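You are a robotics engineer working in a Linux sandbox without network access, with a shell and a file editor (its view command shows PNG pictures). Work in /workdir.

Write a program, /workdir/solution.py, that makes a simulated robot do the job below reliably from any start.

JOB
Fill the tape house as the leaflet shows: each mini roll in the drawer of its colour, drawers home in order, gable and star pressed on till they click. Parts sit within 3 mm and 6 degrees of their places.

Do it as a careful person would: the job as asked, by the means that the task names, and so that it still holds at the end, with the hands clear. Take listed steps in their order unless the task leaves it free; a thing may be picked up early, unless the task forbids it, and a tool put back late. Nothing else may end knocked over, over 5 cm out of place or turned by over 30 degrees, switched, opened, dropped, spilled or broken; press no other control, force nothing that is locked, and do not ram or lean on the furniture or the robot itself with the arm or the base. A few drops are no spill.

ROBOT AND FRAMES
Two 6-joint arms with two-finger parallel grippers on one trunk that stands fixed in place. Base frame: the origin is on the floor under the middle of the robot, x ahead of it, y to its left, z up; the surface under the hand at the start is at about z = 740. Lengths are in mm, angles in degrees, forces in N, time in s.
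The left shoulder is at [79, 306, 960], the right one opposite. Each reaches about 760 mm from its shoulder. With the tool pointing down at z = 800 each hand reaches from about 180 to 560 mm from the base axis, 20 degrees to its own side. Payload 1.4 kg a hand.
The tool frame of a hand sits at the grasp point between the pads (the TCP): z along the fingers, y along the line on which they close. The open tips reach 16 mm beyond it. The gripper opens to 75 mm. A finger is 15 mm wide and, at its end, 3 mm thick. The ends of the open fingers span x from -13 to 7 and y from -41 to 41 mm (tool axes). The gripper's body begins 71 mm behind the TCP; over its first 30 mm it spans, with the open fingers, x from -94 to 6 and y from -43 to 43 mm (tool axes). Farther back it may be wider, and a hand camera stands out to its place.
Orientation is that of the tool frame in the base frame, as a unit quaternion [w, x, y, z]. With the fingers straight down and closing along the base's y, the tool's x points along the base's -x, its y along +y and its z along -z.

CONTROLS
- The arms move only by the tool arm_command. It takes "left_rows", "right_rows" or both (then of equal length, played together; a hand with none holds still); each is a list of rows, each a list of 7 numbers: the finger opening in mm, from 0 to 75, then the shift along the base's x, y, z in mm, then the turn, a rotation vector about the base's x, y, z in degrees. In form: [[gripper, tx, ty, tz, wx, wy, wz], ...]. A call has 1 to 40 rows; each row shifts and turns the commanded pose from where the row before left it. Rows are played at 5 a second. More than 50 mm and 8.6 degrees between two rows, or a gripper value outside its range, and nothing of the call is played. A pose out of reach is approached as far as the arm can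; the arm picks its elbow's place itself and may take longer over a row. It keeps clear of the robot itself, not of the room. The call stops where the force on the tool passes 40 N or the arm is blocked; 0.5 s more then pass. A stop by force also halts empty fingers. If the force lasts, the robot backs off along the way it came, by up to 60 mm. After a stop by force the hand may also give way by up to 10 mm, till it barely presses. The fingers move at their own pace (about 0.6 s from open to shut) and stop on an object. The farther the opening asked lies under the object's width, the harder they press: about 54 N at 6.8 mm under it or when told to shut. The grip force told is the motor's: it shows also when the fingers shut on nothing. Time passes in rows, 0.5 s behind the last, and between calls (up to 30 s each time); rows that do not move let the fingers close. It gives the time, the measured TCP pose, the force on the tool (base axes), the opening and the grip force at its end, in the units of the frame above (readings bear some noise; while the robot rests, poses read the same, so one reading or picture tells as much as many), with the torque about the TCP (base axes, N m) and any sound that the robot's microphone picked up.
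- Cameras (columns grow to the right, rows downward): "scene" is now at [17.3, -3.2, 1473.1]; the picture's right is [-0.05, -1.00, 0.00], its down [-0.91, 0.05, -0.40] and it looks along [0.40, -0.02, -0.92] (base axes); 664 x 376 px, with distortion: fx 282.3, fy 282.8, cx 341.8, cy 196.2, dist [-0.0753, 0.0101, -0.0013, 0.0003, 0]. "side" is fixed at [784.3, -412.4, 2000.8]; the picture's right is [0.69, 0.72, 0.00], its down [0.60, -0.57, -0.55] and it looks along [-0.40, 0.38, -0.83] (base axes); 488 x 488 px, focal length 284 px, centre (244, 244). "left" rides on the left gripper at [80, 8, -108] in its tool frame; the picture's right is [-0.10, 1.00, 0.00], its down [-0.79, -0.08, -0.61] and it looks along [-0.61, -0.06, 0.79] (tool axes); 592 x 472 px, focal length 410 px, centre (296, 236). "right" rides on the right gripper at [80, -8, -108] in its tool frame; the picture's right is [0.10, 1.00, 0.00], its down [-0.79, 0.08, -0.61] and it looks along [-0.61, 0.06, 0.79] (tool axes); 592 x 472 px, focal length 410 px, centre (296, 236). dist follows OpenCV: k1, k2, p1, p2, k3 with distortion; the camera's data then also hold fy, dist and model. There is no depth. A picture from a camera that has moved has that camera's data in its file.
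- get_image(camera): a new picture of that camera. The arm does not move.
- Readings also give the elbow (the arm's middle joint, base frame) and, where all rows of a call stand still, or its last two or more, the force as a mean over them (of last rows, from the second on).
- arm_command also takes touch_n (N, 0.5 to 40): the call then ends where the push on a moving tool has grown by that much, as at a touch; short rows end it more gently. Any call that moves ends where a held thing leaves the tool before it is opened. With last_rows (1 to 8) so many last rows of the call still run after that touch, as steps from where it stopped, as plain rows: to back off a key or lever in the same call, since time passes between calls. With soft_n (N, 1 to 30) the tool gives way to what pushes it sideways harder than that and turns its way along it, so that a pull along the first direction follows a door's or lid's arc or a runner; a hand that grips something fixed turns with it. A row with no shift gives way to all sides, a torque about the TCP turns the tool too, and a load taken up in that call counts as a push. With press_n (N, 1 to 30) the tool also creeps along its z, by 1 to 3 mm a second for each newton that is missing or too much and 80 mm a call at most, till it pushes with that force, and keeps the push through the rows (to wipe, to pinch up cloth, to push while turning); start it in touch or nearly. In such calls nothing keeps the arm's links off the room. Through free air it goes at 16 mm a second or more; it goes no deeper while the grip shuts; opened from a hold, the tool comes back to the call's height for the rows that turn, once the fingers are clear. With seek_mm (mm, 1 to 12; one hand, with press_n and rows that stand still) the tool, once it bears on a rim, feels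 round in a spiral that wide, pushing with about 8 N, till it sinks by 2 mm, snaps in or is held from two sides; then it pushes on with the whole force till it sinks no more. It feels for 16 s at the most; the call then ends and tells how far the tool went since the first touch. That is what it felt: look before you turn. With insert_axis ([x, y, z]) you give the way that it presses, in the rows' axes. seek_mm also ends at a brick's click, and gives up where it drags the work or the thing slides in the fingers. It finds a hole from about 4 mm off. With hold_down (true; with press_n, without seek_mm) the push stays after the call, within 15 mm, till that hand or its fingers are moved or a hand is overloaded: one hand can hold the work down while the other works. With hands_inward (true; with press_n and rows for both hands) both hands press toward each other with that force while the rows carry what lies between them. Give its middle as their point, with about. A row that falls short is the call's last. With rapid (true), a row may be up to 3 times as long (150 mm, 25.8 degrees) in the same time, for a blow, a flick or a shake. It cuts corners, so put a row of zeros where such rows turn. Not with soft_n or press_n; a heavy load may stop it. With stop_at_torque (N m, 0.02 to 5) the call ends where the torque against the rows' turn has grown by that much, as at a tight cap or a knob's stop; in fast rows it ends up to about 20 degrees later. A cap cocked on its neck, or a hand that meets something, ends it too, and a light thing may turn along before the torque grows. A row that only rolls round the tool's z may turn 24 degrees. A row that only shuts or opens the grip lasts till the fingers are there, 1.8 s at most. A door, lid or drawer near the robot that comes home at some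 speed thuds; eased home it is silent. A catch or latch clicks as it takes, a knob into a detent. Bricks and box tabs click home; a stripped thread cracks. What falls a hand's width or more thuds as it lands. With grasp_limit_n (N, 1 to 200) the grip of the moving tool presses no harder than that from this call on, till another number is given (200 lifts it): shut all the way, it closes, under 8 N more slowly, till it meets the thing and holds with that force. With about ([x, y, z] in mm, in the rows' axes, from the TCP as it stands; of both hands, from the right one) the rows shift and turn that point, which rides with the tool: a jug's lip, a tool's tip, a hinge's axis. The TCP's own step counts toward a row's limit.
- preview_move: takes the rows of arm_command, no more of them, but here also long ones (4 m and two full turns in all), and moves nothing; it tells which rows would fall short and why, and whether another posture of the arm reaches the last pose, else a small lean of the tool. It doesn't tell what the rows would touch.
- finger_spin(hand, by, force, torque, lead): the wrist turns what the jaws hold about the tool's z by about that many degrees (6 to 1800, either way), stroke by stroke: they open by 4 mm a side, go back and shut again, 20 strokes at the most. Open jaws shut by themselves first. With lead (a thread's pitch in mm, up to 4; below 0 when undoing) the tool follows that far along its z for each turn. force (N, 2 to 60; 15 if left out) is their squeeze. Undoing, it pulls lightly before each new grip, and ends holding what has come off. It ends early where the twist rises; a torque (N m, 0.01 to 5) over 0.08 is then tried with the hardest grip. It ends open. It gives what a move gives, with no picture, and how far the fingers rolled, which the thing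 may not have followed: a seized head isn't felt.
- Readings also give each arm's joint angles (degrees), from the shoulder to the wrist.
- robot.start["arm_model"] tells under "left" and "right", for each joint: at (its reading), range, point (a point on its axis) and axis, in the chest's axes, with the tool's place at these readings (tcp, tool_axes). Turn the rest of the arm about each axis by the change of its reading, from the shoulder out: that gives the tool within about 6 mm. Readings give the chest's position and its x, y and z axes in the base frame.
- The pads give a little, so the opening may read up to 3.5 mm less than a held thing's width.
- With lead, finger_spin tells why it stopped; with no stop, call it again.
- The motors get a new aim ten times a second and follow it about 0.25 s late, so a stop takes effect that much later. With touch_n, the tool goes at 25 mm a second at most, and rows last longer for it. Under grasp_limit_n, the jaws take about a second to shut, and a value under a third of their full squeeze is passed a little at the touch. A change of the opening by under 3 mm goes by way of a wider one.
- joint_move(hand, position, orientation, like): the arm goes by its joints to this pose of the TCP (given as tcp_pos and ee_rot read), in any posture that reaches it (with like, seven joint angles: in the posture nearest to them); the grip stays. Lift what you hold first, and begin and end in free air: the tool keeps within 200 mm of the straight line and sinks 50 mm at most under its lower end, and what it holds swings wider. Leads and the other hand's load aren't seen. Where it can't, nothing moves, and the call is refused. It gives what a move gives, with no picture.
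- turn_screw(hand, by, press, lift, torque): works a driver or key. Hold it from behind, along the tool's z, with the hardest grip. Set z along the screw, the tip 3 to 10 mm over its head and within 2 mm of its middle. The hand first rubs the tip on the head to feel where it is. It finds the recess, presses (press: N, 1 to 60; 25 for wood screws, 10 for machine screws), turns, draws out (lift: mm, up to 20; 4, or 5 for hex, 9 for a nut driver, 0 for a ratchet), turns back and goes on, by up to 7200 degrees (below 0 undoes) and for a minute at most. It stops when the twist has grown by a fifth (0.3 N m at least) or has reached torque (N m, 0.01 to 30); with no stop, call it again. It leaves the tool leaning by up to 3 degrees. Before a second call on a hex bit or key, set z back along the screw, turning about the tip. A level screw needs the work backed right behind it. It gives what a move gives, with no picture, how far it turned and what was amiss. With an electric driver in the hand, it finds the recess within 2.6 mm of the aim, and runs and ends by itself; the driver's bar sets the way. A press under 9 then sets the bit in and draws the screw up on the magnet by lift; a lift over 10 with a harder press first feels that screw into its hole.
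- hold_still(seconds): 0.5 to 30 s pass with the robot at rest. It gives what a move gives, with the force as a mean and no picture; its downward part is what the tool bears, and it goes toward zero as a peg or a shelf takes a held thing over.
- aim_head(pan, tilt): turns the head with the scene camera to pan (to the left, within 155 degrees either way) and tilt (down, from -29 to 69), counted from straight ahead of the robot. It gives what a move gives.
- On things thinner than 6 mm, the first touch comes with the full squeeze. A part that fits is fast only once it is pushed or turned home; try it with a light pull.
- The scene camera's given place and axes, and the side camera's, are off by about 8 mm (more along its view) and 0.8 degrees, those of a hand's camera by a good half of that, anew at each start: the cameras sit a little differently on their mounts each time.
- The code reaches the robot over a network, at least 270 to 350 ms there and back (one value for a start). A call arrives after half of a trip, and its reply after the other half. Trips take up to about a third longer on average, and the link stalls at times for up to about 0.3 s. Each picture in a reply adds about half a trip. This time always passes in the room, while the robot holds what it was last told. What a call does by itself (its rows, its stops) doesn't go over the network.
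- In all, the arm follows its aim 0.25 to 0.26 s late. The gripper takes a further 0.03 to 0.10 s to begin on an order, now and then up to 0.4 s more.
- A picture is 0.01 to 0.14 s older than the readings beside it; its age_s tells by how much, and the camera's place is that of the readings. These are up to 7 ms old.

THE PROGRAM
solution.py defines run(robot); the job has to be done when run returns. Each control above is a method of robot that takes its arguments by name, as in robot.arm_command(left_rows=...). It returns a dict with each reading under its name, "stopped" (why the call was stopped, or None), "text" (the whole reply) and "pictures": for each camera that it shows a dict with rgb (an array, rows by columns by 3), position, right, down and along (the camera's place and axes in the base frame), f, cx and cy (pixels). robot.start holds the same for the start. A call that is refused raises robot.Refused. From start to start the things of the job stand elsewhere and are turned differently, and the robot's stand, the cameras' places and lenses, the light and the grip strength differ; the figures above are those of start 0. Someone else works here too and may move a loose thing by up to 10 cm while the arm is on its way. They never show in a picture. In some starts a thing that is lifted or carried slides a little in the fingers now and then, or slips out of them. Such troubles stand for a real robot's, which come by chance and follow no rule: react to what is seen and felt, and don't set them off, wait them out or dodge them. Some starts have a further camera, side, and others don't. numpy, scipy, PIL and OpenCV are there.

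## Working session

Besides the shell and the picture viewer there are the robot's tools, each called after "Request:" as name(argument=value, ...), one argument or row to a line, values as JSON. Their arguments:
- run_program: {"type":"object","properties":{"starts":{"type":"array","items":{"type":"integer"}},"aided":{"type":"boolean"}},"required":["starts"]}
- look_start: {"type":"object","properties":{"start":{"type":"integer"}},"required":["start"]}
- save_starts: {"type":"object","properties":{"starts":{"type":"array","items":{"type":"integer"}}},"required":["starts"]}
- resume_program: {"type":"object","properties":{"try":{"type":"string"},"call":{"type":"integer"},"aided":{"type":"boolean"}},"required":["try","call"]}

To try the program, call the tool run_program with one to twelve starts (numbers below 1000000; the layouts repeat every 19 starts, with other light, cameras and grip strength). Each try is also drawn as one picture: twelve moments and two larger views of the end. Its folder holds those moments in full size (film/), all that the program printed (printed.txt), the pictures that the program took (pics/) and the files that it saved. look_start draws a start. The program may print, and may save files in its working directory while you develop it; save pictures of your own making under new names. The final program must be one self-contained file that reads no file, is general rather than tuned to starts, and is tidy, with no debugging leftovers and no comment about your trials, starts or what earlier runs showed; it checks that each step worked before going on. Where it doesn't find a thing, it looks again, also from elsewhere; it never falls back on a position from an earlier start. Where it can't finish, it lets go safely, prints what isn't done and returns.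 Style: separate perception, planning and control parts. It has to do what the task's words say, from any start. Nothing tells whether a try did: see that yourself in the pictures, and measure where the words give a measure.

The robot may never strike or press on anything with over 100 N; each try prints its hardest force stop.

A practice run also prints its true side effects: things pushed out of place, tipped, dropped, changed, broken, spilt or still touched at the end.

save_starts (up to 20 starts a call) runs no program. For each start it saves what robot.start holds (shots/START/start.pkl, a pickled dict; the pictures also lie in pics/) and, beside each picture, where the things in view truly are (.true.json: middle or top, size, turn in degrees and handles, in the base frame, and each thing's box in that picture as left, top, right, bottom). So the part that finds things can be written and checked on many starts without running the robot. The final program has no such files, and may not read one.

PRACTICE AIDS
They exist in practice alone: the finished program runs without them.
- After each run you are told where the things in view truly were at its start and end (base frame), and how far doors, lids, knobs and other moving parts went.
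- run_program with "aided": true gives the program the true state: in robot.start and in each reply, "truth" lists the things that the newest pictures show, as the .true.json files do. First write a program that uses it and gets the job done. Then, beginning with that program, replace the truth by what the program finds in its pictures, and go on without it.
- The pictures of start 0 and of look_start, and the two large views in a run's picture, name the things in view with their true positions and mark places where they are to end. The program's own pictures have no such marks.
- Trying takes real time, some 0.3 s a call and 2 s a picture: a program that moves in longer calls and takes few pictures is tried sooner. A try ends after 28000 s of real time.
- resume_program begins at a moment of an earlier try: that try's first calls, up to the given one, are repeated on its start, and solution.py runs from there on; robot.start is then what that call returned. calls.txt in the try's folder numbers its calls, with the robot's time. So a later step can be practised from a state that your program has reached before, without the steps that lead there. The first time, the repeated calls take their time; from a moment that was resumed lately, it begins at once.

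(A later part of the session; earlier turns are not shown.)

```bash
cd /workdir/dev; cat src/85_job.py src/66_steps.py
```

```text
# =============================================================================
# The job
# =============================================================================

class Job:
    """The steps of the job. Each starts from the things as they are known, so each can be tried again."""

    def __init__(self, robot):
        self.world = World()
        self.arms = [Arm(robot, name, self.world) for name in ("left", "right")]
        self.kit = {}

    @property
    def house(self):
        return self.kit[HOUSE]

    def find_kit(self):
        self.kit = survey(self.world)
        self.house.first_pose = WORK_PLACE

    def work_zone(self):
        return WORK_ZONE, self.house.pose if astray(self.house.pose) < 30 else WORK_PLACE

    def in_work_zone(self, thing):
        return room_among([self.work_zone()], skin_of([thing], np.eye(4))[None])[0] < 0

    def clear(self, thing, shunned=()):
        carry_out(thing, required(plan_clearing(self.world, thing, [self.work_zone(), *shunned]), f"move the {thing}"))

    def slide(self, thing, move):
        """Slides a thing, or else first lifts what is in its way."""
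        for blocker in move.blockers:
            self.clear(blocker, [swept(self.world, thing, move, 40.0)])
        if not move.blockers:
            slide(thing, move)

    def bring_house(self):
        for _ in range(12):
            if astray(self.house.pose) < 22:
                return
            self.slide(self.house, required(plan_house_slide(self.world, self.house), "bring the house within reach"))
        raise Trouble("the house does not come within reach")

    def clear_work_zone(self, but=None):
        for thing in self.world.things:
            if thing.shape in SMALL and not thing.bearer and thing is not but and self.in_work_zone(thing):
                self.clear(thing)

    def fetch(self, thing):
        """Draws a small part nearer, and slides large things out of its way, till it can be taken."""
        for _ in range(14):
            if graspable(self.world, thing):
                return
            move = plan_fetching(self.world, thing)
            if move:
                self.slide(thing, move)
            else:
                self.make_way(*required(plan_way(self.world, thing), f"get at the {thing}"))
        raise Trouble(f"the {thing} does not come within reach")

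    def make_way(self, thing, way):
        home = thing.home
        zones = [way] if thing is self.house else [way, self.work_zone()]

        def score(places):
            return 3.0 * intrusion(zones, thing.shape, places) + 0.2 * displacement(thing.shape, places, home)

        move = plan_slide(self.world, thing, shoves(self.world, thing, home), score, 5.0)
        self.slide(thing, required(move, f"move the {thing} aside"))

    def bring_near(self, thing):
        if not handy(self.world, self.house, thing):
            self.fetch(thing)
            self.clear(thing)

    def gather(self):
        """Brings near, as far as it can, those small parts that could not be taken with the house at its work place."""
        parts = [thing for thing in self.world.things if thing.shape in SMALL]
        for thing in sorted(parts, key=lambda thing: remoteness(self.world, thing.pose[None])[0]):
            with contextlib.suppress(Trouble):
                self.persist(self.bring_near, thing)

    def fill(self, colour):
        world, roll, drawer = self.world, self.kit[ROLL, colour], self.kit[DRAWER, colour]
        if roll.bearer is drawer:
            return
        self.clear_work_zone(but=drawer)
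        self.fetch(roll)
        for _ in range(6):
            ready = plan_stowing(world, self.house, drawer)[0] < 60
            move = ready and plan_drop(world, roll, drawer)
            if move and (move.cost < 60 or at_station(self.house, drawer)):
                yaw = yaw_of(inverse(drawer.pose) @ move.goal)
                pick(move.arm, roll, move.grasp)
                return drop_in(move.arm, drawer, yaw)
            if ready and at_station(self.house, drawer):
                self.clear(roll)
            else:
                self.present(drawer)
        raise Trouble(f"the {roll} and its drawer do not come together")

    def centre(self, roll):
        for allowed in (2.8, 2.8, 3.0, 3.2):
            if centred(roll, allowed):
                return
            arm, seat, drawn = required(plan_centring(self.world, roll), f"centre the {roll}")
            centre(arm, roll, seat, drawn)

    def present(self, drawer):
        self.fetch(drawer)
        move = plan_station(self.world, self.house, drawer)
        if move:
            carry_out(drawer, move)
        else:
            self.clear(drawer)

    def stow(self, colour):
        world, drawer = self.world, self.kit[DRAWER, colour]
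        if drawer.bearer is not self.house:
            self.bring_house()
            self.fill(colour)
            self.centre(self.kit[ROLL, colour])
            for _ in range(3):
                if plan_stowing(world, self.house, drawer)[0] > 60:
                    self.present(drawer)
            _, arm = plan_stowing(world, self.house, drawer)
            pick(required(arm, f"put the {drawer} in"), drawer, STOWING_GRASP)
            Entry(arm, self.house).run()
        arm = min(world.arms, key=lambda one: gap(one.pose, drawer.pose))
        push_home(arm, self.house, drawer)

    def take_from_stand(self, part, bearer):
        """Picks up the gable or the star with a grasp that can also put it on its bearer."""
        world = self.world
        for _ in range(8):
            move = plan_mounting(world, part, bearer)
            if move and move.cost < 110:
                break
            offering = plan_offering(world, part, bearer)
            making_room = offering or plan_making_room(world, self.house, part, bearer)
            if making_room is None:
                break
            self.slide(part.bearer if offering else self.house, making_room)
        move = required(move, f"take the {part}")
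        pick(move.arm, part, move.grasp, PEG + 12.0)

    def mount(self, part_shape, bearer_shape):
        part, bearer = self.kit[part_shape], self.kit[bearer_shape]
        if part.bearer is bearer:
            return
        if part.bearer is None:
            raise Trouble(f"the {part} has fallen")
        if part.bearer not in self.arms:
            self.take_from_stand(part, bearer)
        seats = mounting_seats(part)
        strains = strain(part.bearer, bearer.pose @ seats @ inverse(part.place))
        if not np.isfinite(strains).any():
            self.bring_house()
        Fitting(part.bearer, bearer, seats[strains.argmin()]).run()

    def put_back(self, shape):
        stand = self.kit[shape]
        for _ in range(8):
            if out_of_place(stand.pose, stand.home) < 1.0:
                return
            self.slide(stand, required(plan_return(self.world, stand, stand.home), f"put the {stand} back"))
        raise Trouble(f"the {stand} does not go back to its place")

    def inspect(self):
        """Looks at the finished house from either side, and pushes home any drawer that has crept out."""
        drawers = [self.kit[DRAWER, colour] for colour in COLOURS]
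        parts = [*drawers, self.kit[GABLE], self.kit[STAR]]
        for part in parts:
            part.loosen(part.play)
        for arm in self.arms:
            arm.other.park()
            view = plan_witness(self.world, arm, self.house.pose @ shift(z=95.0), arm.other, [arm.other.pose])
            arm.travel(required(view, "see the house"), grip=MAX_OPENING)
            watch(arm, self.house)
            parts = [part for part in parts if not part.sighting]
        for drawer in drawers:
            if drawer in parts or sticking_out(drawer) > 2.2:
                self.stow(drawer.name)
        for part in parts:
            if part not in drawers:
                part.missed = LOST
                find(self.world, part)

    def withdraw(self):
        for arm in self.arms:
            arm.park()

    def recover(self):
        """Sets down small parts and finds what is missed, so that any step can begin."""
        for arm in self.arms:
            if arm.load:
                check_load(arm)
            if arm.load and arm.load.shape in SMALL:
                set_down(arm, required(plan_setting_down(self.world, arm), f"set the {arm.load} down"))
        for thing in self.kit.values():
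            if thing.missed >= LOST and not thing.bearer and thing.shape in FINDERS and thing.shape is not LEAFLET:
                for roll in self.world.borne_by(thing) * (thing.shape is DRAWER):
                    leave_in(thing, roll)
                find(self.world, thing)
        for roll in self.world.of(ROLL):
            if roll.missed >= LOST and roll.root.shape is DRAWER:
                find(self.world, roll)

    def persist(self, step, *arguments):
        for left in range(TRIES, -1, -1):
            try:
                self.recover()
                return step(*arguments)
            except Trouble:
                if not left:
                    raise

    def give_up(self):
        """Sets down what the hands hold, and takes them out of the way."""
        for arm in self.arms:
            with contextlib.suppress(Trouble):
                if arm.load:
                    set_down(arm, required(plan_setting_down(self.world, arm), f"set the {arm.load} down"))
            with contextlib.suppress(Trouble):
                if arm.load:
                    lay_down(arm)
                arm.park()

    def run(self):
        steps = {"finding the kit": [self.find_kit], "gathering the far parts": [self.gather],
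                 **{f"the {colour} roll and drawer": [self.stow, colour] for colour in COLOURS},
                 "the gable": [self.mount, GABLE, HOUSE], "putting the gable's rest back": [self.put_back, HOLDER],
                 "the star": [self.mount, STAR, GABLE], "putting the star's block back": [self.put_back, BLOCK],
                 "the last check": [self.inspect], "taking the hands away": [self.withdraw]}
        try:
            for name in list(steps):
                self.persist(*steps[name])
                del steps[name]
        except Exception as error:
            print(f"Stopped, as {error}. Not done: {'; '.join(steps)}.")
            self.give_up()
        else:
            print("The tape house is filled, and the gable and the star have clicked home.")


TRIES = 8


def run(robot):
    Job(robot).run()
# =============================================================================
# Planning: the steps of the job
# =============================================================================

WORK_ZONE = Shape([box((-205, 95), (-150, 150), (0, 30))], 50.0)
WORK_PLACE = upright(440.0, 20.0, TABLE, 0.0)


def astray(places):
    """How far poses of the house are from those at which both arms can work on it."""
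    middles = (places @ shift(42.0))[..., :2, 3] - (WORK_PLACE @ shift(42.0))[:2, 3]
    return np.linalg.norm(middles * (1.0, 0.7), axis=-1) + 2.0 * np.abs(yaw_of(places))


def displacement(shape, places, home):
    """How far the corners of a shape are from where they would be at its home, at the most."""
    corners = box(*shape.bulk.bounds.T)
    return np.linalg.norm(carry(places, corners) - carry(home, corners), axis=-1).max(axis=-1)


def handy(world, house, thing):
    """Whether a small part could be taken with the house at its work place."""
    grasps = GRASPS[thing.shape]
    for arm in world.arms:
        space = Space(world, arm, ignore=world.family(house))
        space.obstacles += [(HOUSE, shift(x) @ WORK_PLACE) for x in (0, 25)] * bool(thing.pose[0, 3] > 560)
        if np.isfinite(landing_costs(space, thing.pose @ np.array([grasp.seat for grasp in grasps]), grasps)).any():
            return True
    return False


def plan_house_slide(world, house):
    """A slide that brings the house nearer to its work place, or else one after which it can be gripped."""
    holds = list(itertools.product(world.arms, GRASPS[HOUSE]))
    choices = shoves(world, house, WORK_PLACE)
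    return (plan_slide(world, house, [choice for choice in choices if choice[0].width], astray, 12.0)
            or plan_slide(world, house, choices, lambda places: awkwardness(places, holds), 3.0))


def plan_fetching(world, thing, ignore=()):
    """A way to draw a small part nearer with the fingers' very tips."""
    choices = list((core_hooks if thing.shape is ROLL else wall_pinches)(thing, outward(world, thing)))
    return (plan_slide(world, thing, choices, lambda places: remoteness(world, places), 10.0, ignore)
            or plan_slide(world, thing, choices, lambda places: remoteness(world, places, 0.0), 20.0, ignore))


def plan_way(world, thing):
    """A large thing that bars the way to a small part, and the zone that it has to leave; or None."""
    movable = [other for other in world.things if other.shape in (HOUSE, HOLDER, BLOCK)]
    for ignore in (*([other] for other in movable), movable):
        ignored = [member for other in ignore for member in world.family(other)]
        moves = [Move(cost, arm, grasp, thing.pose) for arm in world.arms
                 for cost, grasp in takeable(world, arm, thing.pose, GRASPS[thing.shape], ignored)]
        move = min(moves, key=lambda move: move.cost, default=None) or plan_fetching(world, thing, ignore)
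        if move:
            way = swept(world, thing, move, 100.0)
            return max(ignore, key=lambda other: intrusion([way], other.shape, other.pose[None])[0]), way
    return None


def plan_clearing(world, thing, shunned):
    """A way to lift a small part to a free place outside the shunned shapes."""
    return plan_carry(world, thing, *free_places(world, thing, shunned))


def plan_setting_down(world, arm):
    """A place for what an arm holds, or None: a free one for a small part, and else the stand that it came from."""
    stands = [thing.pose @ seat for stand, part, seat in STANDS.values() if part is arm.load.shape
              for thing in world.of(stand)]
    goals, costs = (stands[0] @ turn("z", (0.0, 180.0)), 0.0) if stands else free_places(world, arm.load, [])
    costs = costs + landing_costs(Space(world, arm, ignore=world.family(arm.load)), goals @ inverse(arm.load.place),
                                  [arm.grasp] * len(goals))
    return goals[costs.argmin()] if np.isfinite(costs).any() else None


def insertion_cost(world, arm, house, drawer):
    cubby, side = CUBBIES[drawer.name], arm.chain.side
    stages = np.array([entering(cubby, side, *stage) for stage in (BEFORE_CUBBY, *sum(glides(cubby), ()))])
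    pushes = cubby @ shift(np.array([5.0, -45.0])) @ PUSHING_SEAT
    tools = house.pose @ np.vstack([stages @ STOWING_GRASP.seat, pushes, [cubby @ CHECKING_SEATS[side]]])
    room = Space(world, arm, ignore=world.family(house) + world.family(drawer)).room(tools, 60.0).min()
    return strain(arm, tools).max() + 3.0 * max(0.0, 8.0 - room) if room > 2.0 else np.inf


def plan_stowing(world, house, drawer):
    """The cost and the arm for taking a drawer into its cubby."""
    options = [(cost + insertion_cost(world, arm, house, drawer), arm) for arm in world.arms
               for cost, _ in takeable(world, arm, drawer.pose, [STOWING_GRASP], world.family(drawer))]
    return min(options, key=lambda option: option[0], default=(np.inf, None))


def at_station(house, drawer):
    return (np.abs((inverse(house.pose) @ drawer.pose)[:2, 3] - (-105, 0)) < (30, 70)).all()


def plan_station(world, house, drawer):
    """A way to set a drawer down before the house, ready to be put in, or else turned toward that."""
    x, y, yaw = grid((-80, -92, -105, -120), (-60, 0, 60), np.arange(-180, 180, 15))
    goals = house.pose @ upright(x, y, 0, yaw)
    others = placed(thing for thing in world.things if thing.root is not drawer)
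    free = room_among(others, carry(goals, DRAWER.skin)) > 12
    taking = np.min([landing_costs(Space(world, arm, world.family(drawer)), goals @ STOWING_GRASP.seat,
                                   [STOWING_GRASP] * len(goals)) for arm in world.arms], axis=0)
    costs = np.minimum(2.0 * taking, 100.0) + np.abs(yaw) + np.abs(y) / 10 + (x + 120) / 3
    return plan_carry(world, drawer, goals[free], costs[free])


def plan_drop(world, roll, drawer):
    """A way to carry a roll to just above a drawer's rim."""
    goals = drawer.pose @ OVER_RIM @ turn("z", np.arange(-180.0, 180.0, 20.0))
    return plan_carry(world, roll, goals, np.zeros(len(goals)), [g for g in GRASPS[ROLL] if g.cost <= tilt_cost(30)])


def off_aim(roll):
    return (roll.place - ROLL_AIM)[:2, 3]


def centred(roll, allowed):
    """Whether a roll will end near its drawer's middle, whether it creeps more or less than it usually does."""
    x, y = off_aim(roll)
    return not roll.missed and math.hypot(abs(x) + 1.2, y) < allowed


def plan_centring(world, roll):
    """An arm and two poses in the drawer's frame: with a fingertip in a roll's core, and with the roll drawn to its aim."""
    drawer, way = roll.bearer, -np.r_[off_aim(roll) + (0.01, 0.0), 0.0]
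    way /= np.linalg.norm(way)
    tips = turn("z", np.arange(0.0, 360.0, 15.0)) @ dipped(pointing(0.0, 28.0), 19.5, 4.5)[0]
    seats, options = shift(*roll.place[:2, 3]) @ tips, []
    for arm in world.arms:
        space = Space(world, arm, ignore=world.family(drawer))
        costs = landing_costs(space, drawer.pose @ seats, [Grasp(seat, 0.0, 20.0) for seat in seats])
        costs += np.abs(arm.solve(drawer.pose @ seats) - arm.joints).max(axis=1) / 3
        options.append((costs.min(), arm, costs.argmin()))
    cost, arm, best = min(options, key=lambda option: option[0])
    sunk = carry(tips[best], HOOK_POINTS)
    sunk = sunk[sunk[:, 2] < 19.5] * (1, 1, 0)
    free = (np.sqrt(CORE ** 2 - (sunk ** 2).sum(axis=1) + (sunk @ way) ** 2) - sunk @ way).min()
    return (arm, seats[best], ROLL_AIM @ pose(free * way) @ tips[best]) if np.isfinite(cost) else None


def mounting_seats(part):
    """Where a gable or a star may sit on its bearer; the star may face either way."""
    return np.array([GABLE_SEAT] if part.shape is GABLE else [STAR_SEAT, STAR_SEAT @ turn("z", 180.0)])


def plan_mounting(world, part, bearer):
    goals = bearer.pose @ mounting_seats(part)
    return plan_carry(world, part, goals, np.zeros(len(goals)))


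def plan_offering(world, part, bearer):
    """A slide of the stand after which its part is easier to take with a grasp that can also mount it."""
    stand, holds = part.bearer, []
    for arm, goal in itertools.product(world.arms, bearer.pose @ mounting_seats(part)):
        holds += [(arm, grasp._replace(seat=part.place @ grasp.seat, cost=cost))
                  for cost, grasp in takeable(world, arm, goal, GRASPS[part.shape], [part])]

    def score(places):
        return awkwardness(places, holds) + displacement(stand.shape, places, stand.pose) / 20

    return plan_slide(world, stand, shoves(world, stand, stand.pose), score, 3.0) if holds else None


def plan_making_room(world, house, part, bearer):
    """A slide of the house to where it does not bar the way to a part that is to be mounted on it."""
    goals, costs = shift(*grid((0, -25, -50), (0, -40, 40, -80, 80, 115))) @ house.pose, []
    for goal in goals:
        with house.supposed(goal):
            move = plan_mounting(world, part, bearer)
        costs.append(move.cost + gap(goal, house.pose) / 10 if move else 500.0)

    def score(places):
        return np.array(costs)[gap(places[:, None], goals).argmin(axis=1)]

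    return plan_slide(world, house, [(grasp, goals) for grasp in GRASPS[HOUSE]], score, 20.0)


def out_of_place(places, home):
    """How far poses are from a home, as a share of what may pass."""
    return np.maximum(gap(places, home) / 28.0, np.abs(wrap(yaw_of(places) - yaw_of(home))) / 16.0)


def plan_return(world, stand, home):
    """A slide of a stand to its home, or to where a square push takes it there."""
    def score(places):
        x, y = (inverse(home) @ places)[:, :2, 3].T
        return np.maximum(x, -0.3 * x) + np.abs(y) + 2.0 * np.abs(wrap(yaw_of(places) - yaw_of(home)))

    return plan_slide(world, stand, shoves(world, stand, home), score, 4.0)


def plan_witness(world, arm, target, other, busy):
    """A tool pose from which an arm sees a target from its front, clear of the other arm at some poses; or None."""
    yaws, tilts, ways = grid(np.arange(-90.0, 91.0, 15.0), (30.0, 40.0, 50.0), np.arange(220.0, 350.0, 25.0))
    spots = carry(arm.mount, np.c_[np.zeros(len(ways)), -0.2 * ways, ways])
    tools = target @ pointing(yaws, tilts) @ shift(*-spots.T)
    space = Space(world, arm)
    space.obstacles += [part for tool in busy for part in arm_parts(other, tool, other.opening)]
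    costs = strain(arm, tools) + np.abs(yaws + 35.0 * arm.chain.side) / 2 + np.abs(tilts - 42) / 2 + ways / 3
    costs[space.room(tools, MAX_OPENING) < 26] = np.inf
    return tools[costs.argmin()] if np.isfinite(costs).any() else None
```

```bash
cd /workdir/dev; cat src/75_skills.py
```

```text
# =============================================================================
# Control: taking, carrying and sliding things, guided by the hand's camera
# =============================================================================

def misfit(a, b, lever=40.0):
    """How far apart two poses are, with their turn counted at a lever's length."""
    step = to_step(inverse(a) @ b)
    return np.linalg.norm(np.r_[step[:3], lever * np.radians(step[3:])])


def watch(arm, *things, witness=None):
    """Takes a picture in which the things have to show, and a second one if they do not. A witness looks too."""
    for _ in range(2):
        unseen = things
        for viewer in filter(None, (arm, witness)):
            viewer.look()
            unseen = [thing for thing in unseen if not arm.world.shows(thing)]
        if not unseen:
            return
        for thing in unseen:
            thing.loosen(thing.play)
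    lost = unseen[0] if unseen[0].shape is ROLL or isinstance(unseen[0].root, Arm) else unseen[0].root
    lost.missed += LOST
    raise Trouble(f"the {unseen[0]} does not show where it should")


def settle(arm, goal, things, tolerance, tries=3, lever=15.0, witness=None):
    """Looks and corrects till the tool is at a goal, which is a function of the estimate."""
    planned = goal()
    for left in range(tries, -1, -1):
        watch(arm, *things, witness=witness)
        if misfit(planned, goal()) > 25:
            raise Trouble(f"the {things[0]} has moved")
        spot = arm.load.place if arm.load else shift(z=10.0)
        miss = misfit(arm.pose @ spot, goal() @ spot, lever)
        if miss < tolerance * (1 + (tries - left) / 9) or not left:
            return miss
        if miss > 6.0:
            arm.straight(goal(), speed=30.0)
        else:
            arm.nudge(goal(), spot[:3, 3], lever)


def reach(arm, thing, grasp):
    """Brings the hand down to a grasp."""
    def tool(height=0.0):
        return shift(z=height) @ thing.pose @ grasp.landing

    arm.travel(tool(grasp.lift), grip=grasp.opening)
    try:
        settle(arm, lambda: tool(grasp.lift), [thing], 5.0 if grasp.width > 10 else 1.5)
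    except Trouble:
        arm.mishaps.append(tool())
        raise
    thing.root.first_pose = thing.root.home
    arm.straight(tool(), speed=45.0)
    try:
        if grasp.width and not Space(arm.world, arm, [thing]).blind(arm.pose[None])[0]:
            settle(arm, tool, [thing], 2.0, tries=1)
    except Trouble:
        rise(arm, grasp.lift)
        raise


def clasp(arm, thing, grasp):
    """Shuts the fingers on a thing, which lines it up between the pads."""
    along_pads = to_step(inverse(arm.pose) @ thing.pose @ grasp.landing) * (1, 0, 1, 0, 1, 0)
    if grasp.pull:
        drawn = thing.pose @ shift(-grasp.pull) @ inverse(thing.pose) @ arm.pose
        arm.set_grip(45.0, grasp_limit_n=25.0)
        arm.move(arm.solve(between(arm.pose, drawn, 7)[1:]), np.linspace(41.0, 17.0, 7), touching=True)
    arm.set_grip(0.0, grasp_limit_n=25.0 if thing.shape in SMALL else 50.0)
    if not max(0.7, grasp.width - 5.0) < arm.opening < grasp.width + 2.5:
        arm.set_grip(grasp.opening)
        arm.mishaps.append(arm.pose)
        thing.root.missed = LOST
        raise Trouble(f"the fingers did not close on the {thing} as they should")
    closing = np.abs(grasp.seat[:3, 1])
    play = np.r_[3.0 - 2.6 * closing, 0.7 + 3.0 * closing]
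    thing.put(arm, from_step(along_pads) @ inverse(grasp.seat), play / 3, play)
    arm.load, arm.grasp = thing, grasp


def release(arm, opening):
    """Opens the fingers, and returns the pose in which they leave their load."""
    place = arm.load.pose
    arm.set_grip(min(MAX_OPENING, opening))
    arm.load.put_on_table(place, sliding(2.0, 2.0))
    arm.load = None
    return place


def check_load(arm):
    """Shuts the fingers once more, and notes if their load has slipped out."""
    arm.set_grip(0.0)
    if arm.opening < arm.grasp.width - 6.0:
        arm.load.put_on_table(arm.load.pose, sliding(30.0, 30.0))
        arm.load.missed, arm.load = LOST, None


def rise(arm, height, speed=60.0):
    arm.straight(shift(z=height) @ arm.pose, speed=speed)


def pick(arm, thing, grasp, height=12.0):
    reach(arm, thing, grasp)
    clasp(arm, thing, grasp)
    rise(arm, height, speed=40.0)
    if not Space(arm.world, arm).blind(arm.pose[None])[0]:
        watch(arm, thing)


def set_down(arm, goal):
    """Carries the load to a pose on the table, and lets it go there."""
    thing, grasp = arm.load, arm.grasp
    arm.travel(shift(z=13.0) @ goal @ inverse(thing.place))
    arm.look()
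    arm.straight(shift(z=-0.5) @ goal @ inverse(thing.place), speed=30.0, touching=True)
    release(arm, grasp.opening)
    rise(arm, grasp.lift)
    watch(arm, thing)


def lay_down(arm):
    """Lowers the load straight down to the table, and lets it go."""
    height = skin_of([arm.load], np.eye(4))[:, 2].min() - TABLE
    with contextlib.suppress(Trouble):
        arm.straight(shift(z=-height) @ arm.pose, speed=20.0, touching=True)
    release(arm, arm.grasp.opening)
    rise(arm, arm.grasp.lift)


def carry_out(thing, move):
    pick(move.arm, thing, move.grasp)
    set_down(move.arm, move.goal)


def slide(thing, move):
    """Slides a thing over the table, in a grip or before the shut fingers."""
    arm, grasp = move.arm, move.grasp
    reach(arm, thing, grasp)
    _, tools = course(thing, move)
    if grasp.width:
        clasp(arm, thing, grasp)
        try:
            arm.follow(shift(z=3.0 * (thing.shape in SMALL)) @ tools, speed=70.0, touching=True)
        finally:
            release(arm, grasp.opening)
        thing.loosen(sliding(4.0, 8.0) * (thing.shape in SMALL))
    else:
        thing.put_on_table(move.goal, sliding(20.0, 15.0))
        thing.missed = LOST
        climb = 3.0 * (thing.shape is ROLL) * np.linspace(0, 1, len(tools)) ** 0.5  # Bearing down would upend a roll.
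        arm.follow(shift(z=climb) @ tools, speed=40.0, touching=True)
    rise(arm, grasp.lift)
    if grasp.width:
        watch(arm, thing)
    else:
        arm.look()
        find(arm.world, thing)


# =============================================================================
# Control: rolls into drawers, drawers into cubbies
# =============================================================================

def leave_in(drawer, roll):
    """Notes that a roll has been left at its aim in a drawer, where it has yet to be seen."""
    roll.put(drawer, ROLL_AIM @ ROLL_SEAT, IN_DRAWER, IN_DRAWER)
    roll.missed = LOST
    drawer.loosen(sliding(0.5, 0.5))


def drop_in(arm, drawer, yaw):
    """Lets the held roll go at a drawer's rim, turned by a yaw in the drawer's frame. Lower, it could tip the drawer."""
    roll = arm.load

    def tool(height):
        return shift(z=height) @ drawer.pose @ OVER_RIM @ turn("z", yaw) @ inverse(roll.place)

    arm.travel(tool(12.0))
    watch(arm, drawer, roll)
    arm.straight(tool(0.0), speed=25.0)
    if settle(arm, lambda: tool(0.0), [drawer, roll], 1.15, tries=9, lever=8.0) > 3.0:
        raise Trouble(f"the {roll} does not come over its drawer")
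    release(arm, 50.0)
    leave_in(drawer, roll)
    rise(arm, 10.0)
    with contextlib.suppress(Trouble):  # A roll that does not show may lean on the rim. Centring lays it flat.
        watch(arm, drawer, roll)


def centre(arm, roll, seat, drawn):
    """Draws a roll to its aim with a fingertip in its core."""
    drawer = roll.bearer

    def tool(height):
        return shift(z=height) @ drawer.pose @ seat

    arm.travel(tool(18.0), grip=0.0)
    settle(arm, lambda: tool(18.0), [drawer], 3.5, lever=0.0)
    arm.straight(tool(0.0), speed=25.0)
    settle(arm, lambda: tool(0.0), [drawer], 1.5, tries=2, lever=0.0)
    leave_in(drawer, roll)
    arm.nudge(drawer.pose @ drawn, np.array([0.0, 0.0, 14.0]), 5.0)
    arm.straight(tool(24.0), speed=40.0)
    watch(arm, drawer, roll)


class Entry:
    """Leads a held drawer into its cubby: one corner first, then along the wall and the floor that it meets.

    The house slides at a light touch, so the drawer is not pushed on before it is seen to be in line. The wall is the
    one on the arm's own side; bearing on the other one would cant the soft wrist.
    """

    def __init__(self, arm, house):
        self.arm, self.house, self.side = arm, house, arm.chain.side
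        self.drawer, self.cubby = arm.load, CUBBIES[arm.load.name]

    def tool(self, stage):
        return self.house.pose @ entering(self.cubby, self.side, *stage) @ inverse(self.drawer.place)

    def corner(self):
        """The leading corner's depth in the cubby, and the room at the cubby's mouth from the wall and the floor."""
        place = inverse(self.house.pose @ self.cubby) @ self.drawer.pose
        corner = carry(place, (24, 24 * self.side, 0))
        depth = corner[0] + 24.3
        _, y, z = corner - depth * place[:3, 0]
        return depth, (24.75 - self.side * y, z - 0.3)

    def feel(self, *stages):
        self.arm.straight(*map(self.tool, stages), speed=20.0, touching=stages[-1] != NOSED_IN)
        self.house.loosen(sliding(1.0, 0.5))
        watch(self.arm, self.house, self.drawer)
        return self.corner()

    def lodge(self):
        """Puts the corner in, and moves it to the wall before the floor, whose friction would hold it back."""
        depth, rooms = self.feel(NOSED_IN)
        for wall in (-2.0, -3.5, -5.0):
            if depth < 1.0 or min(rooms) < -1.8 or max(rooms) < 1.2:
                break
            depth, rooms = self.feel((NOSED_IN[0], 1.0, wall, 3.0), (NOSED_IN[0], 1.0, wall, wall / 2))
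        return depth > 1.0 and min(rooms) > -1.8 and max(rooms) < 1.6

    def back_out(self):
        self.arm.straight(shift(-max(0.0, 12.0 + self.corner()[0])) @ self.arm.pose, speed=25.0, touching=True)

    def lead_in(self):
        arm, things = self.arm, [self.house, self.drawer]
        settle(arm, lambda: self.tool(BEFORE_CUBBY), things, 5.0)
        for _ in range(4):
            arm.straight(self.tool(POISED), speed=25.0)
            settle(arm, lambda: self.tool(POISED), things, 1.6)
            if self.lodge() and all(self.feel(*stages)[0] > stages[-1][0] - 6.0 for stages in glides(self.cubby)):
                return
            self.back_out()
            watch(arm, *things)
        raise Trouble(f"the {self.drawer} catches on the house")

    def run(self):
        self.arm.travel(self.tool(BEFORE_CUBBY))
        try:
            self.lead_in()
        except Trouble:
            self.back_out()
            raise
        seat = self.cubby @ shift(self.corner()[0] - 48.3, 0.0, 0.5)
        release(self.arm, 60.0)
        self.drawer.put(self.house, seat, IN_CUBBY, IN_CUBBY)


IN_CUBBY = np.array([2.5, 0.5, 0.25, 0.2, 0.3, 1.0])
IN_DRAWER = np.array([2.3, 2.3, 0.3, 0.3, 0.3, 0.0])


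def sticking_out(drawer):
    return -(inverse(CUBBIES[drawer.name]) @ drawer.place)[0, 3]


def push_home(arm, house, drawer):
    """Pushes a drawer's front, to either side of its knob, till it is seen to be flush with the house."""
    cubby = CUBBIES[drawer.name]

    def tool(out):
        return house.pose @ cubby @ shift(-out) @ PUSHING_SEAT

    for past in (4.0, 6.0, 8.0):
        if misfit(arm.pose, tool(sticking_out(drawer))) > 40:
            arm.travel(tool(sticking_out(drawer) + 26.0), grip=PUSHING_OPENING)
        else:
            arm.straight(tool(sticking_out(drawer) + 16.0), speed=50.0)
            arm.set_grip(PUSHING_OPENING)
        watch(arm, house)
        arm.straight(tool(sticking_out(drawer) + 4.0), tool(-past), speed=25.0, touching=True)
        drawer.put(house, cubby @ shift(z=0.5), IN_CUBBY, IN_CUBBY)
        house.loosen(sliding(1.5, 0.7))
        arm.straight(tool(14.0), speed=40.0, touching=True)
        arm.straight(tool(20.0), house.pose @ cubby @ CHECKING_SEATS[arm.chain.side], speed=120.0, grip=70.0)
        watch(arm, house, drawer)
        if sticking_out(drawer) < 1.8:
            return
    raise Trouble(f"the {drawer} does not go home")


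# =============================================================================
# Control: pressing on the gable and the star
# =============================================================================

class Fitting:
    """Sinks a held part's pegs into their holes while the other hand's camera looks on, and presses till it clicks."""

    def __init__(self, arm, bearer, seat):
        self.arm, self.part, self.bearer, self.seat = arm, arm.load, bearer, seat
        self.witness = None
        self.things = [bearer, self.part]
        self.lever = 60.0 if self.part.shape is GABLE else 10.0

    def tool(self, height):
        return self.bearer.pose @ shift(z=height) @ self.seat @ inverse(self.part.place)

    def offset(self):
        return (inverse(self.bearer.pose @ self.seat) @ self.part.pose)[:3, 3]

    def look(self):
        self.bearer.root.loosen(sliding(1.0, 0.5))
        self.part.loosen(self.part.play / 4)
        watch(self.arm, *self.things, witness=self.witness)

    def approach(self):
        arm, other = self.arm, self.arm.other
        arm.travel(self.tool(PEG + 18.0))
        target = pose(carry(self.bearer.pose @ self.seat, (0, 0, 10)))
        view = plan_witness(arm.world, other, target, arm, [self.tool(-10.0), arm.pose])
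        if view is not None:
            with contextlib.suppress(NoWay):
                other.travel(view, grip=MAX_OPENING, alone=False)
                self.witness = other
        settle(arm, lambda: self.tool(PEG + 18.0), self.things, 5.0, witness=self.witness)
        arm.straight(self.tool(PEG + 3.0), speed=25.0)
        if settle(arm, lambda: self.tool(PEG + 3.0), self.things, 2.0, lever=self.lever, witness=self.witness) > 5:
            raise Trouble(f"the {self.part} does not come over its place")

    def wipe(self, count):
        """Slides the part over where its holes seem to be, and each time a little to another side of that."""
        over = self.tool(self.offset()[2])
        toward = (over @ self.part.place - self.part.pose)[:3, 3] + carry(turn("z", 137.5 * count), (0.2 * count, 0, 0))
        beyond = self.part.pose[:3, 3] + toward * (1 + 1.5 / np.linalg.norm(toward))
        self.arm.wipe(pose(beyond - (over @ self.part.place)[:3, 3]) @ over, self.part.pose[:3, 3], 2.0)

    def sink(self):
        forces = [5.0, 10.0, 15.0, 20.0, 28.0]
        self.arm.straight(self.tool(PEG - 5.0), speed=15.0, touching=True)
        for count in range(16):
            if self.arm.clicked:
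                return
            self.look()
            if np.linalg.norm(self.offset()[:2]) > 4.5 and self.offset()[2] < PEG - 2.5 or not forces:
                break
            if self.offset()[2] > PEG - 2.5:
                self.wipe(count)
            else:
                self.arm.press(self.tool(0.0), self.part.pose[:3, 3], forces.pop(0))
        raise Trouble(f"the {self.part} does not click home")

    def run(self):
        arm = self.arm
        self.approach()
        arm.clicked = False
        try:
            self.sink()
        except Trouble:
            if not arm.clicked:
                rise(arm, PEG + 14.0 - self.offset()[2], speed=20.0)
                raise
        release(arm, arm.grasp.opening)
        self.part.put(self.bearer, self.seat, floating(0.5, 0.5), floating(1.0, 1.0))
        rise(arm, arm.grasp.lift)
```

```bash
cd /workdir/dev; cat src/64_moves.py
```

```text
# =============================================================================
# Planning: how to take a thing, and where to carry or slide it
# =============================================================================

class Grasp(NamedTuple):
    """The tool's pose in a thing's frame. With no width, the shut fingers push or hook the thing.

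    The fingers come down to where they would hold the thing if it were displaced. Closing askew, they swivel it;
    the hand may pull back meanwhile, to keep it off what stands behind. A grasp may need some bend in the elbow,
    and a free sight of the thing from some height.
    """

    seat: np.ndarray
    width: float
    lift: float
    cost: float = 0.0
    displacement: np.ndarray = np.eye(4)
    spare: float = 20.0
    pull: float = 0.0
    bend: float = 0.0
    sight: float = 1000.0

    @property
    def landing(self):
        return shift(self.pull) @ self.displacement @ self.seat

    @property
    def swivel(self):
        return self.displacement if self.width else np.eye(4)

    @property
    def opening(self):
        return min(MAX_OPENING, self.width + self.spare) if self.width else 0.0


class Move(NamedTuple):
    cost: float
    arm: ArmModel
    grasp: Grasp
    goal: np.ndarray
    blockers: tuple = ()


def pinch(spot, depth, yaw, tilt):
    """The tool with its pads on a spot, and its tips past that spot by a depth."""
    return shift(*spot) @ pointing(yaw, tilt) @ shift(z=depth - 16.0)


def fingertip(spot, yaw, tilt, roll=0.0):
    """The tool with the front corner of its shut fingers on a spot."""
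    return shift(*spot) @ pointing(yaw, tilt, roll) @ shift(-7.0, 0.0, -16.0)


def tilt_cost(tilt):
    return tilt ** 2 / 60


def small_grasp(seat, width, lift, cost=0.0):
    return Grasp(seat, width, lift, cost, bend=30.0, sight=lift)


def drawer_grasps():
    for tilt in (0, 15, 30, 40, 47):
        for yaw in (0, 180):
            for back in (0.0, 13.0)[:1 + (tilt > 30)]:
                seat = turn("z", yaw) @ pinch((-back, 0, 15 + tilt / 20), 9.0, 0, tilt)
                yield small_grasp(seat, 48.0, 32.0, tilt_cost(tilt) + back)
            yield small_grasp(pinch((-5.9, 0, 14 + tilt / 20), 8.0, yaw + 90, tilt), 59.8, 32.0, tilt_cost(tilt) + 12)


def full_holder_grasps():
    for y, tilt, yaw, twist in zip(*grid((0, -18, 18, -40, 40), (20, 35, 47, 54), (90, 270), (0, 18, 27, 36, 47))):
        spot, pull = GABLE_IN_HOLDER @ shift(0, y, 52 - 0.6 * abs(y)), 34.0 * (twist > 0)
        yield Grasp(spot @ pinch((0, 0, 0), 8.0, yaw, tilt), 16.0, 40.0, tilt_cost(tilt) + abs(y) / 4 + 1.5 * twist,
                    shift(-pull) @ spot @ turn("z", twist * np.sign(yaw - 180)) @ inverse(spot), 20.0 + 2 * pull, pull)


GRASPS = {
    FULL_HOLDER: list(full_holder_grasps()),
    ROLL: [small_grasp(pinch((0, 0, 12.5 + tilt / 40), 4.0 + tilt / 30, yaw, tilt), 35.0, 22.0, tilt_cost(tilt))
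           for tilt in (0, 15, 30, 40, 48, 52) for yaw in range(0, 360, 20)],
    DRAWER: list(drawer_grasps()),
    HOUSE: [Grasp(pinch((28, y, 87), 12.0, yaw, tilt), 56.0, 32.0, tilt_cost(tilt) + abs(y) / 4)
            for tilt in (0, 15, 30, 45) for yaw in (90, 270) for y in (0, -54, 54, -98, 98)],
    GABLE: [Grasp(pinch((0, 0, 52), 16.0, yaw, tilt), 16.0, 48.0, tilt_cost(tilt))
            for tilt in (0, 10, 20, 30, 40, 48) for yaw in (90, 270)],
    BLOCK: [Grasp(pinch((0, 0, 11 + tilt / 12), 6.0, yaw, tilt), 50.0 if yaw % 180 else 60.0, 24.0, tilt_cost(tilt))
            for tilt in (15, 30, 40, 47) for yaw in (0, 90, 180, 270)],
    HOLDER: [Grasp(pinch((0, y, 11 + tilt / 15), 6.0, yaw, tilt), 60.0, 24.0, tilt_cost(tilt) + abs(y) / 8)
             for tilt in (0, 25, 45) for yaw in (90, 270) for y in (0, -100, 100)],
    STAR: [*(Grasp(pinch((0, 0, 36), 12.0, yaw, tilt), 12.0, 45.0, tilt_cost(tilt))
             for tilt in (0, 15, 30, 40, 48) for yaw in (90, 270)),
           *(Grasp(pinch((0, 0, 40.4), 10.0, yaw, tilt), 45.6, 40.0, tilt_cost(tilt))
             for tilt in (0, 15, 30, 40, 48) for yaw in (0, 180))]}
STOWING_GRASP = small_grasp(pinch((-21, 0, 16), 8.0, 0, 33), 48.0, 32.0)
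PUSHING_SEAT, PUSHING_OPENING = fingertip((-32.1, 0, 0.3), 0, 51), 26.0
CHECKING_SEATS = {side: shift(-78.0, 20.0 * side, 48.0) @ pointing(-20.0 * side, 20.0) for side in (1, -1)}
# Stages of a drawer's way into its cubby: depth, slant (1 is the full one), and room from the wall and the floor.
BEFORE_CUBBY, POISED, NOSED_IN = (-18.0, 1.0, 4.5, 4.5), (-5.0, 1.0, 4.5, 4.0), (5.0, 1.0, 4.5, 4.0)
ENTRY_YAW, ENTRY_PITCH = 8.5, 14.0
# A roll is put a little behind its drawer's middle, as it creeps forward on the way into the cubby.
ROLL_AIM = shift(1.5)
OVER_RIM = ROLL_AIM @ shift(z=28.0)


def glides(cubby):
    """The later stages, in two moves. In the lower row, the fingers' backs meet the house's top sooner."""
    depth = 30.0 if cubby[2, 3] > 40 else 25.0
    return ((9.0, 0.85, -2.0, -1.0), (16.0, 0.35, -1.0, -0.5)), ((22.0, 0.1, 0.0, 0.0), (depth, 0.0, 0.75, 0.5))


def entering(cubby, side, depth, slant, wall, floor):
    """A drawer's pose in the house's frame, with its nose up and turned away from the wall on one side."""
    mouth = cubby @ shift(-24.3, side * (24.75 - wall), floor)
    return mouth @ turn("z", -ENTRY_YAW * side * slant) @ turn("y", -ENTRY_PITCH * slant) @ shift(depth - 24, -24 * side)


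def strain(arm, tools):
    """A cost that grows as the joints near their limits."""
    joints = arm.solve(tools)
    stretch = 2.0 * (48.0 - joints[..., 2]) + 4.0 * (30.0 - joints[..., 2]).clip(0)
    return np.where(slack(joints) > 2.0, np.maximum(2.0 * (20.0 - slack(joints)), stretch).clip(0), np.inf)


def landing_costs(space, tools, grasps):
    """What it costs to come down from above to each tool pose; infinite where the hand has no room."""
    lifts, openings, bends, sights = np.array([(one.lift, one.opening, one.bend, one.sight) for one in grasps]).T
    costs = strain(space.arm, tools) + 40.0 * space.blind(tools)
    costs[(space.arm.solve(tools)[:, 2] < bends) | space.blind(tools, sights)] = np.inf
    for mishap in space.arm.mishaps:
        costs += 70.0 * (gap(tools, mishap) < 15) * (np.abs(tools - mishap)[:, :3, :3].max(axis=(1, 2)) < 0.12)
    for share in (0.0, 0.5, 1.0):
        able = np.isfinite(costs)
        room = space.room(shift(z=share * lifts[able]) @ tools[able], openings[able])
        costs[able] += np.where(room > 2.0, 3.0 * (7.0 - room).clip(0), np.inf)
    return costs


def takeable(world, arm, place, grasps, ignore=()):
    """The grasps that an arm can take on a thing at some place, with their costs, the cheapest first."""
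    if arm.load or not grasps:
        return []
    costs = landing_costs(Space(world, arm, ignore), place @ np.array([grasp.landing for grasp in grasps]), grasps)
    return sorted(((cost + grasp.cost, grasp) for cost, grasp in zip(costs, grasps) if np.isfinite(cost)),
                  key=lambda option: option[0])


def graspable(world, thing):
    return any(takeable(world, arm, thing.pose, GRASPS[thing.shape]) for arm in world.arms)


def plan_carry(world, thing, goals, costs, grasps=None):
    """The cheapest way to lift a thing to one of the goals, or None."""
    moves = []
    for arm in world.arms:
        space = Space(world, arm, ignore=world.family(thing))
        for cost, grasp in takeable(world, arm, thing.pose, grasps or GRASPS[thing.shape])[:12]:
            best = np.argsort(costs + strain(arm, goals @ grasp.seat))[:14]
            tools = goals[best] @ grasp.seat
            totals = cost + costs[best] + landing_costs(space, tools, [grasp] * len(best))
            totals += np.abs(arm.solve(tools) - arm.solve(thing.pose @ grasp.seat))[:, 5] / 20
            moves.append(Move(totals.min(), arm, grasp, goals[best[totals.argmin()]]))
    return min((move for move in moves if np.isfinite(move.cost)), key=lambda move: move.cost, default=None)


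def free_places(world, thing, shunned):
    """Poses in easy reach where a small thing would stand well clear of the others, with their costs."""
    spots = shift(*grid(np.arange(275.0, 600.0, 25.0), np.arange(-650.0, 651.0, 25.0), [TABLE]))
    reach = np.min([gap(spots, pose(arm.chain.shoulder)) for arm in world.arms], axis=0)
    spots = spots[(reach < 520) & (reach > 230) & (world.inside_rims(spots[:, :3, 3]) > 110)]
    others = placed(other for other in world.things if other.root is other and other is not thing)
    rim = carry(spots, prism([*circle(thing.shape.bulk.radius, 12), (0, 0)], 2, [8.0]))
    room = np.minimum(room_among(others, rim), room_among(shunned, rim) + 10)
    costs = gap(spots, thing.pose) / 6 + 2.0 * (28.0 - room).clip(0)
    best = [k for k in np.argsort(costs) if room[k] > 10][:24]
    yaws = np.arange(-180.0, 180.0, 30.0)
    return (spots[best, None] @ turn("z", yaws)).reshape(-1, 4, 4), np.add.outer(costs[best], np.abs(yaws) / 12).ravel()


def partway(start, goals, shares):
    """Poses on the table that lie some share of the way from a start to goals."""
    x, y, z = (start[:3, 3] + np.multiply.outer(shares, goals[..., :3, 3] - start[:3, 3])).T
    return upright(x, y, z, yaw_of(start) + shares * wrap(yaw_of(goals) - yaw_of(start)))


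def sweep(shape, start, goal):
    """The poses through which a shape slides."""
    length = gap(start, goal) + shape.bulk.radius * np.radians(abs(wrap(yaw_of(goal) - yaw_of(start))))
    return partway(start, goal, np.linspace(0, 1, int(length / 20) + 3))


def course(thing, move):
    """The poses through which a thing slides in a move, and those of the tool."""
    grasp, corners = move.grasp, (thing.pose, thing.pose @ move.grasp.swivel, move.goal)
    poses = np.vstack([sweep(thing.shape, *ends) for ends in zip(corners, corners[1:])])
    return poses, sweep(thing.shape, thing.pose @ grasp.displacement, move.goal) @ grasp.seat


def plan_slide(world, thing, choices, score, least_gain, ignore=()):
    """The slide over the table that lowers a score most, or None. Choices are grasps, each with its goals.

    Small parts that can be lifted away do not bar a slide; they are listed as its blockers.
    """
    family = world.family(thing)
    loose = [other for other in world.things if other.root is other and other.shape in SMALL and other is not thing
             and gap(other.pose, thing.pose) < 400 and graspable(world, other)]
    ignored = [member for other in (*loose, *ignore) for member in world.family(other)]
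    fixed = placed(other for other in world.things if other not in ignored + family)
    place, skin, now = thing.pose, skin_of(family, thing.pose), score(thing.pose[None])[0]
    needed = min(6.0, room_among(fixed, carry(place[None], skin))[0] - 1.0)

    @functools.cache
    def clear_between(*ends):
        points = carry(sweep(thing.shape, *(np.frombuffer(end).reshape(4, 4) for end in ends)), skin)
        return room_among(fixed, points).min() > needed and world.inside_rims(points).min() > 0

    def fits(start, goal):
        return clear_between(start.tobytes(), goal.tobytes())

    scores_of = {key: score(goals) for key, goals in {id(goals): goals for _, goals in choices}.items()}
    goals_of = {id(grasp): goals for grasp, goals in choices if scores_of[id(goals)].min() < now - least_gain}
    grasps = [grasp for grasp, _ in choices if id(grasp) in goals_of and fits(place, place @ grasp.swivel)]
    options = []
    for arm in world.arms:
        for cost, grasp in takeable(world, arm, place, grasps, ignored + family * (thing.shape in SMALL))[:40]:
            goals = goals_of[id(grasp)]
            scores = scores_of[id(goals)]
            strains = [strain(arm, partway(place @ grasp.displacement, goals, share) @ grasp.seat)
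                       for share in (0.25, 0.5, 1.0)]
            totals = np.where(scores < now - least_gain, scores + (cost + np.max(strains, axis=0)) / 3, np.inf)
            options += [Move(total, arm, grasp, goal) for total, goal in zip(totals, goals) if np.isfinite(total)]
    moves = []
    options.sort(key=lambda move: move.cost)
    for move in itertools.islice((move for move in options if fits(place @ move.grasp.swivel, move.goal)), 150):
        poses, tools = course(thing, move)
        tools = np.vstack([tools, shift(z=move.grasp.lift) @ tools[-1:]])
        space = Space(world, move.arm, ignored + family)
        if space.room(tools, move.grasp.opening).min() > 2.0 and np.ptp(np.diff(move.arm.solve(tools), axis=0)) < 90:
            hand = space.balls(tools, move.arm.solve(tools), np.full(len(tools), move.grasp.opening))
            blockers = tuple(other for other in loose if room_among(placed([other]), *hand).min() < 4
                             or room_among([(thing.shape, p) for p in poses], skin_of([other], np.eye(4))[None]) < 7)
            moves.append(move._replace(cost=move.cost + 25.0 * len(blockers), blockers=blockers))
        if len(moves) > 10:
            break
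    return min(moves, key=lambda move: move.cost, default=None)


def outward(world, thing):
    """A thing's place, headed away from the nearer shoulder."""
    shoulder = min((arm.chain.shoulder for arm in world.arms), key=lambda spot: gap(pose(spot), thing.pose))
    return upright(*thing.pose[:3, 3], np.degrees(np.arctan2(*(thing.pose[:2, 3] - shoulder[:2])[::-1])))


def steps_around(*lengths):
    angles, ways = grid(np.arange(0.0, 360.0, 15.0), lengths)
    return shift(ways * np.cos(np.radians(angles)), ways * np.sin(np.radians(angles)))


def core_hooks(roll, heading):
    """Ways to put the shut fingers into a far roll's core, each with the goals that it may be drawn to."""
    goals = steps_around(25.0, 45.0, 70.0) @ roll.pose
    for yaw, tilt, spin in zip(*grid((-20, 0, 20), (35, 45, 50, 53, 56, 60), (0, -40, 40, -75, 75, -100, 100))):
        for rank, depth in enumerate((7.0, 5.5, 4.0)):
            tool, size = dipped(pointing(yaw, tilt, spin), 15.0, depth)
            spare = CORE - size
            if spare > 0.5:
                cost = tilt_cost(tilt) + abs(spin) / 8 + 5.0 * max(0.0, 3 - spare) + 10.0 * rank
                seat = inverse(roll.pose) @ heading @ shift(-max(0.0, spare - 3)) @ tool
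                yield Grasp(seat, 0.0, 20.0, cost, sight=0.0), goals


def wall_pinches(drawer, heading):
    """Ways to pinch a far drawer's wall at a near corner, each with the goals that it may be drawn to."""
    for face, side, twist in zip(*grid((0, 90, 180, 270), (1, -1), (0, 12, 24, 36))):
        crossing = turn("z", face) @ upright(-21.0, side * 15.5, 26.0, -side * twist)
        if abs(wrap(yaw_of(drawer.pose @ crossing) - yaw_of(heading))) > 35:
            continue
        goals = steps_around(25.0, 45.0, 70.0, 100.0, 140.0) @ drawer.pose @ turn("z", -side * twist)
        for past, tilt in zip(*grid((7.0, 9.0, 12.0, 16.0), (40, 46, 51, 54, 57, 60))):
            depth = min(11.0, past / math.tan(math.radians(tilt)) - 0.02 * past ** 2 + 1.0)
            opening = (8.5 + past * math.sin(math.radians(twist))) / math.cos(math.radians(twist)) + 4.0
            landing = crossing @ fingertip((past, side * (opening / 2 + 1.6), -depth), 0, tilt)
            seat = turn("z", face) @ fingertip((past - 21.0, side * 22.5, 26.0 - depth), 0, tilt)
            cost = tilt_cost(tilt) + twist / 2 + 400.0 / past
            yield Grasp(seat, 3.0, 20.0, cost, landing @ inverse(seat), opening - 3.0, sight=0.0), goals


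def dipped(tool, rim, depth):
    """A turned tool with its shut fingers sunk below the middle of a rim, and the radius that they take up there."""
    points = carry(tool, HOOK_POINTS)
    sunk = points[points[:, 2] < points[:, 2].min() + depth]
    middle = (sunk.min(axis=0) + sunk.max(axis=0)) / 2
    return pose((0, 0, rim - depth / 2) - middle) @ tool, np.linalg.norm((sunk - middle)[:, :2], axis=1).max()


HOOK_POINTS = np.vstack([finger.bulk.surface(1.5) for finger in FINGERS.values()])
HOOK_POINTS = HOOK_POINTS[HOOK_POINTS[:, 2] > -12]


def remoteness(world, places, shyness=2.0):
    """How hard a small part is to get at: its distance from the nearer shoulder, and more behind a large thing."""
    ways = np.array([arm.chain.shoulder for arm in world.arms])[:, None] * (1, 1, 0) - places[:, :3, 3] * (1, 1, 0)
    way = ways[np.linalg.norm(ways, axis=2).argmin(axis=0), np.arange(len(places))]
    reach = np.linalg.norm(way, axis=1)
    line = places[:, None, :3, 3] + (way / reach[:, None])[:, None] * np.arange(0, 150, 15)[:, None]
    large = placed(thing for thing in world.things if thing.shape not in SMALL)
    hidden = (36.0 - room_among(large, line + (0, 0, 8))).clip(0, 60)
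    return np.maximum(reach, 560 + reach / 20) + shyness * hidden


def awkwardness(places, holds):
    """How hard a thing is to take at these places, by the best of some holds (arms, each with a grasp)."""
    return np.min([grasp.cost / 3 + 3.0 * (15.0 - slack(arm.solve(places @ grasp.seat))).clip(0)
                   for arm, grasp in holds], axis=0)


def pushes(thing):
    """Ways to push a long thing, each with its goals: straight on by its middle, or swung by one end."""
    front, back = thing.shape.bulk.bounds[:, 0]
    for face, end in zip(*grid((0, 180), (0, 1, -1))):
        middle = shift((front + back) / 2) @ turn("z", face)
        swung = shift(y=-end * 70.0) @ turn("z", -end * np.arange(10.0, 66.0, 5.0)) @ shift(y=end * 70.0)
        goals = thing.pose @ middle @ (swung if end else shift(np.arange(10.0, 170.0, 10.0))) @ inverse(middle)
        for yaw, tilt in zip(*grid((-35, 0, 35), (30, 38, 46, 52, 57))):
            tip = (front - back) / 2 - 15.0 * math.cos(math.radians(tilt)) + 3.0, end * 100, 4.0
            cost = 40.0 * abs(end) + tilt_cost(tilt) + abs(yaw) / 2
            yield Grasp(middle @ fingertip(tip, yaw, tilt), 0.0, 30.0, cost, middle @ shift(-11) @ inverse(middle)), goals


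def shoves(world, thing, home):
    """All ways to slide a large thing, with goals around its place and around a home."""
    x, y, yaw = grid((0, -40, -80, -140, 40, 80, 140), (0, -50, 50, -110, 110), np.arange(-90, 91, 15))
    goals = shift(x, y) @ thing.pose @ turn("z", yaw)
    x, y, yaw = grid((0, -30, -70, -110, -150, 30, 70, 120), (0, -35, 35, -90, 90), np.arange(-180, 180, 15))
    middle = shift(thing.shape.bulk.centre[0])
    goals = np.vstack([goals, shift(x, y) @ home @ middle @ turn("z", yaw) @ inverse(middle)])
    goals = goals[np.abs(wrap(yaw_of(goals) - yaw_of(thing.pose))) < 130]
    grasps = GRASPS.get(world.sought_as(thing)) or GRASPS[thing.shape]
    return [(grasp, goals) for grasp in grasps] + ([] if thing.shape is BLOCK else list(pushes(thing)))


def zone(points, height):
    """The patch of the table that lies under those of some points that are lower than a height, as an obstacle."""
    spots = points[points[..., 2] < TABLE + height][:, :2]
    spots = (spots[:, None] + circle(10.0, 6)).reshape(-1, 2).round(-1)
    return Shape([prism(spots[ConvexHull(spots).vertices], 2, (-200, 200))], 1000.0), shift(z=TABLE)


def swept(world, thing, move, height):
    """The zone through which a thing and the hand pass in a slide."""
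    poses, tools = course(thing, move)
    hand, radii = Space(world, move.arm).balls(tools, move.arm.solve(tools), np.full(len(tools), move.grasp.opening))
    hand[..., 2] -= radii
    return zone(np.vstack([*hand, *carry(poses, thing.shape.skin)]), height)


def intrusion(zones, shape, places):
    """How deep a shape at each of these places lies in some zones."""
    points = carry(places, shape.skin[::5])
    depths = [(8.0 - area.bulk.distance(carry(inverse(place), points.reshape(-1, 3)))).clip(0) for area, place in zones]
    depths = np.sum(depths, axis=0).reshape(len(places), -1)
    return depths.max(axis=1) + 2.0 * depths.mean(axis=1)
```

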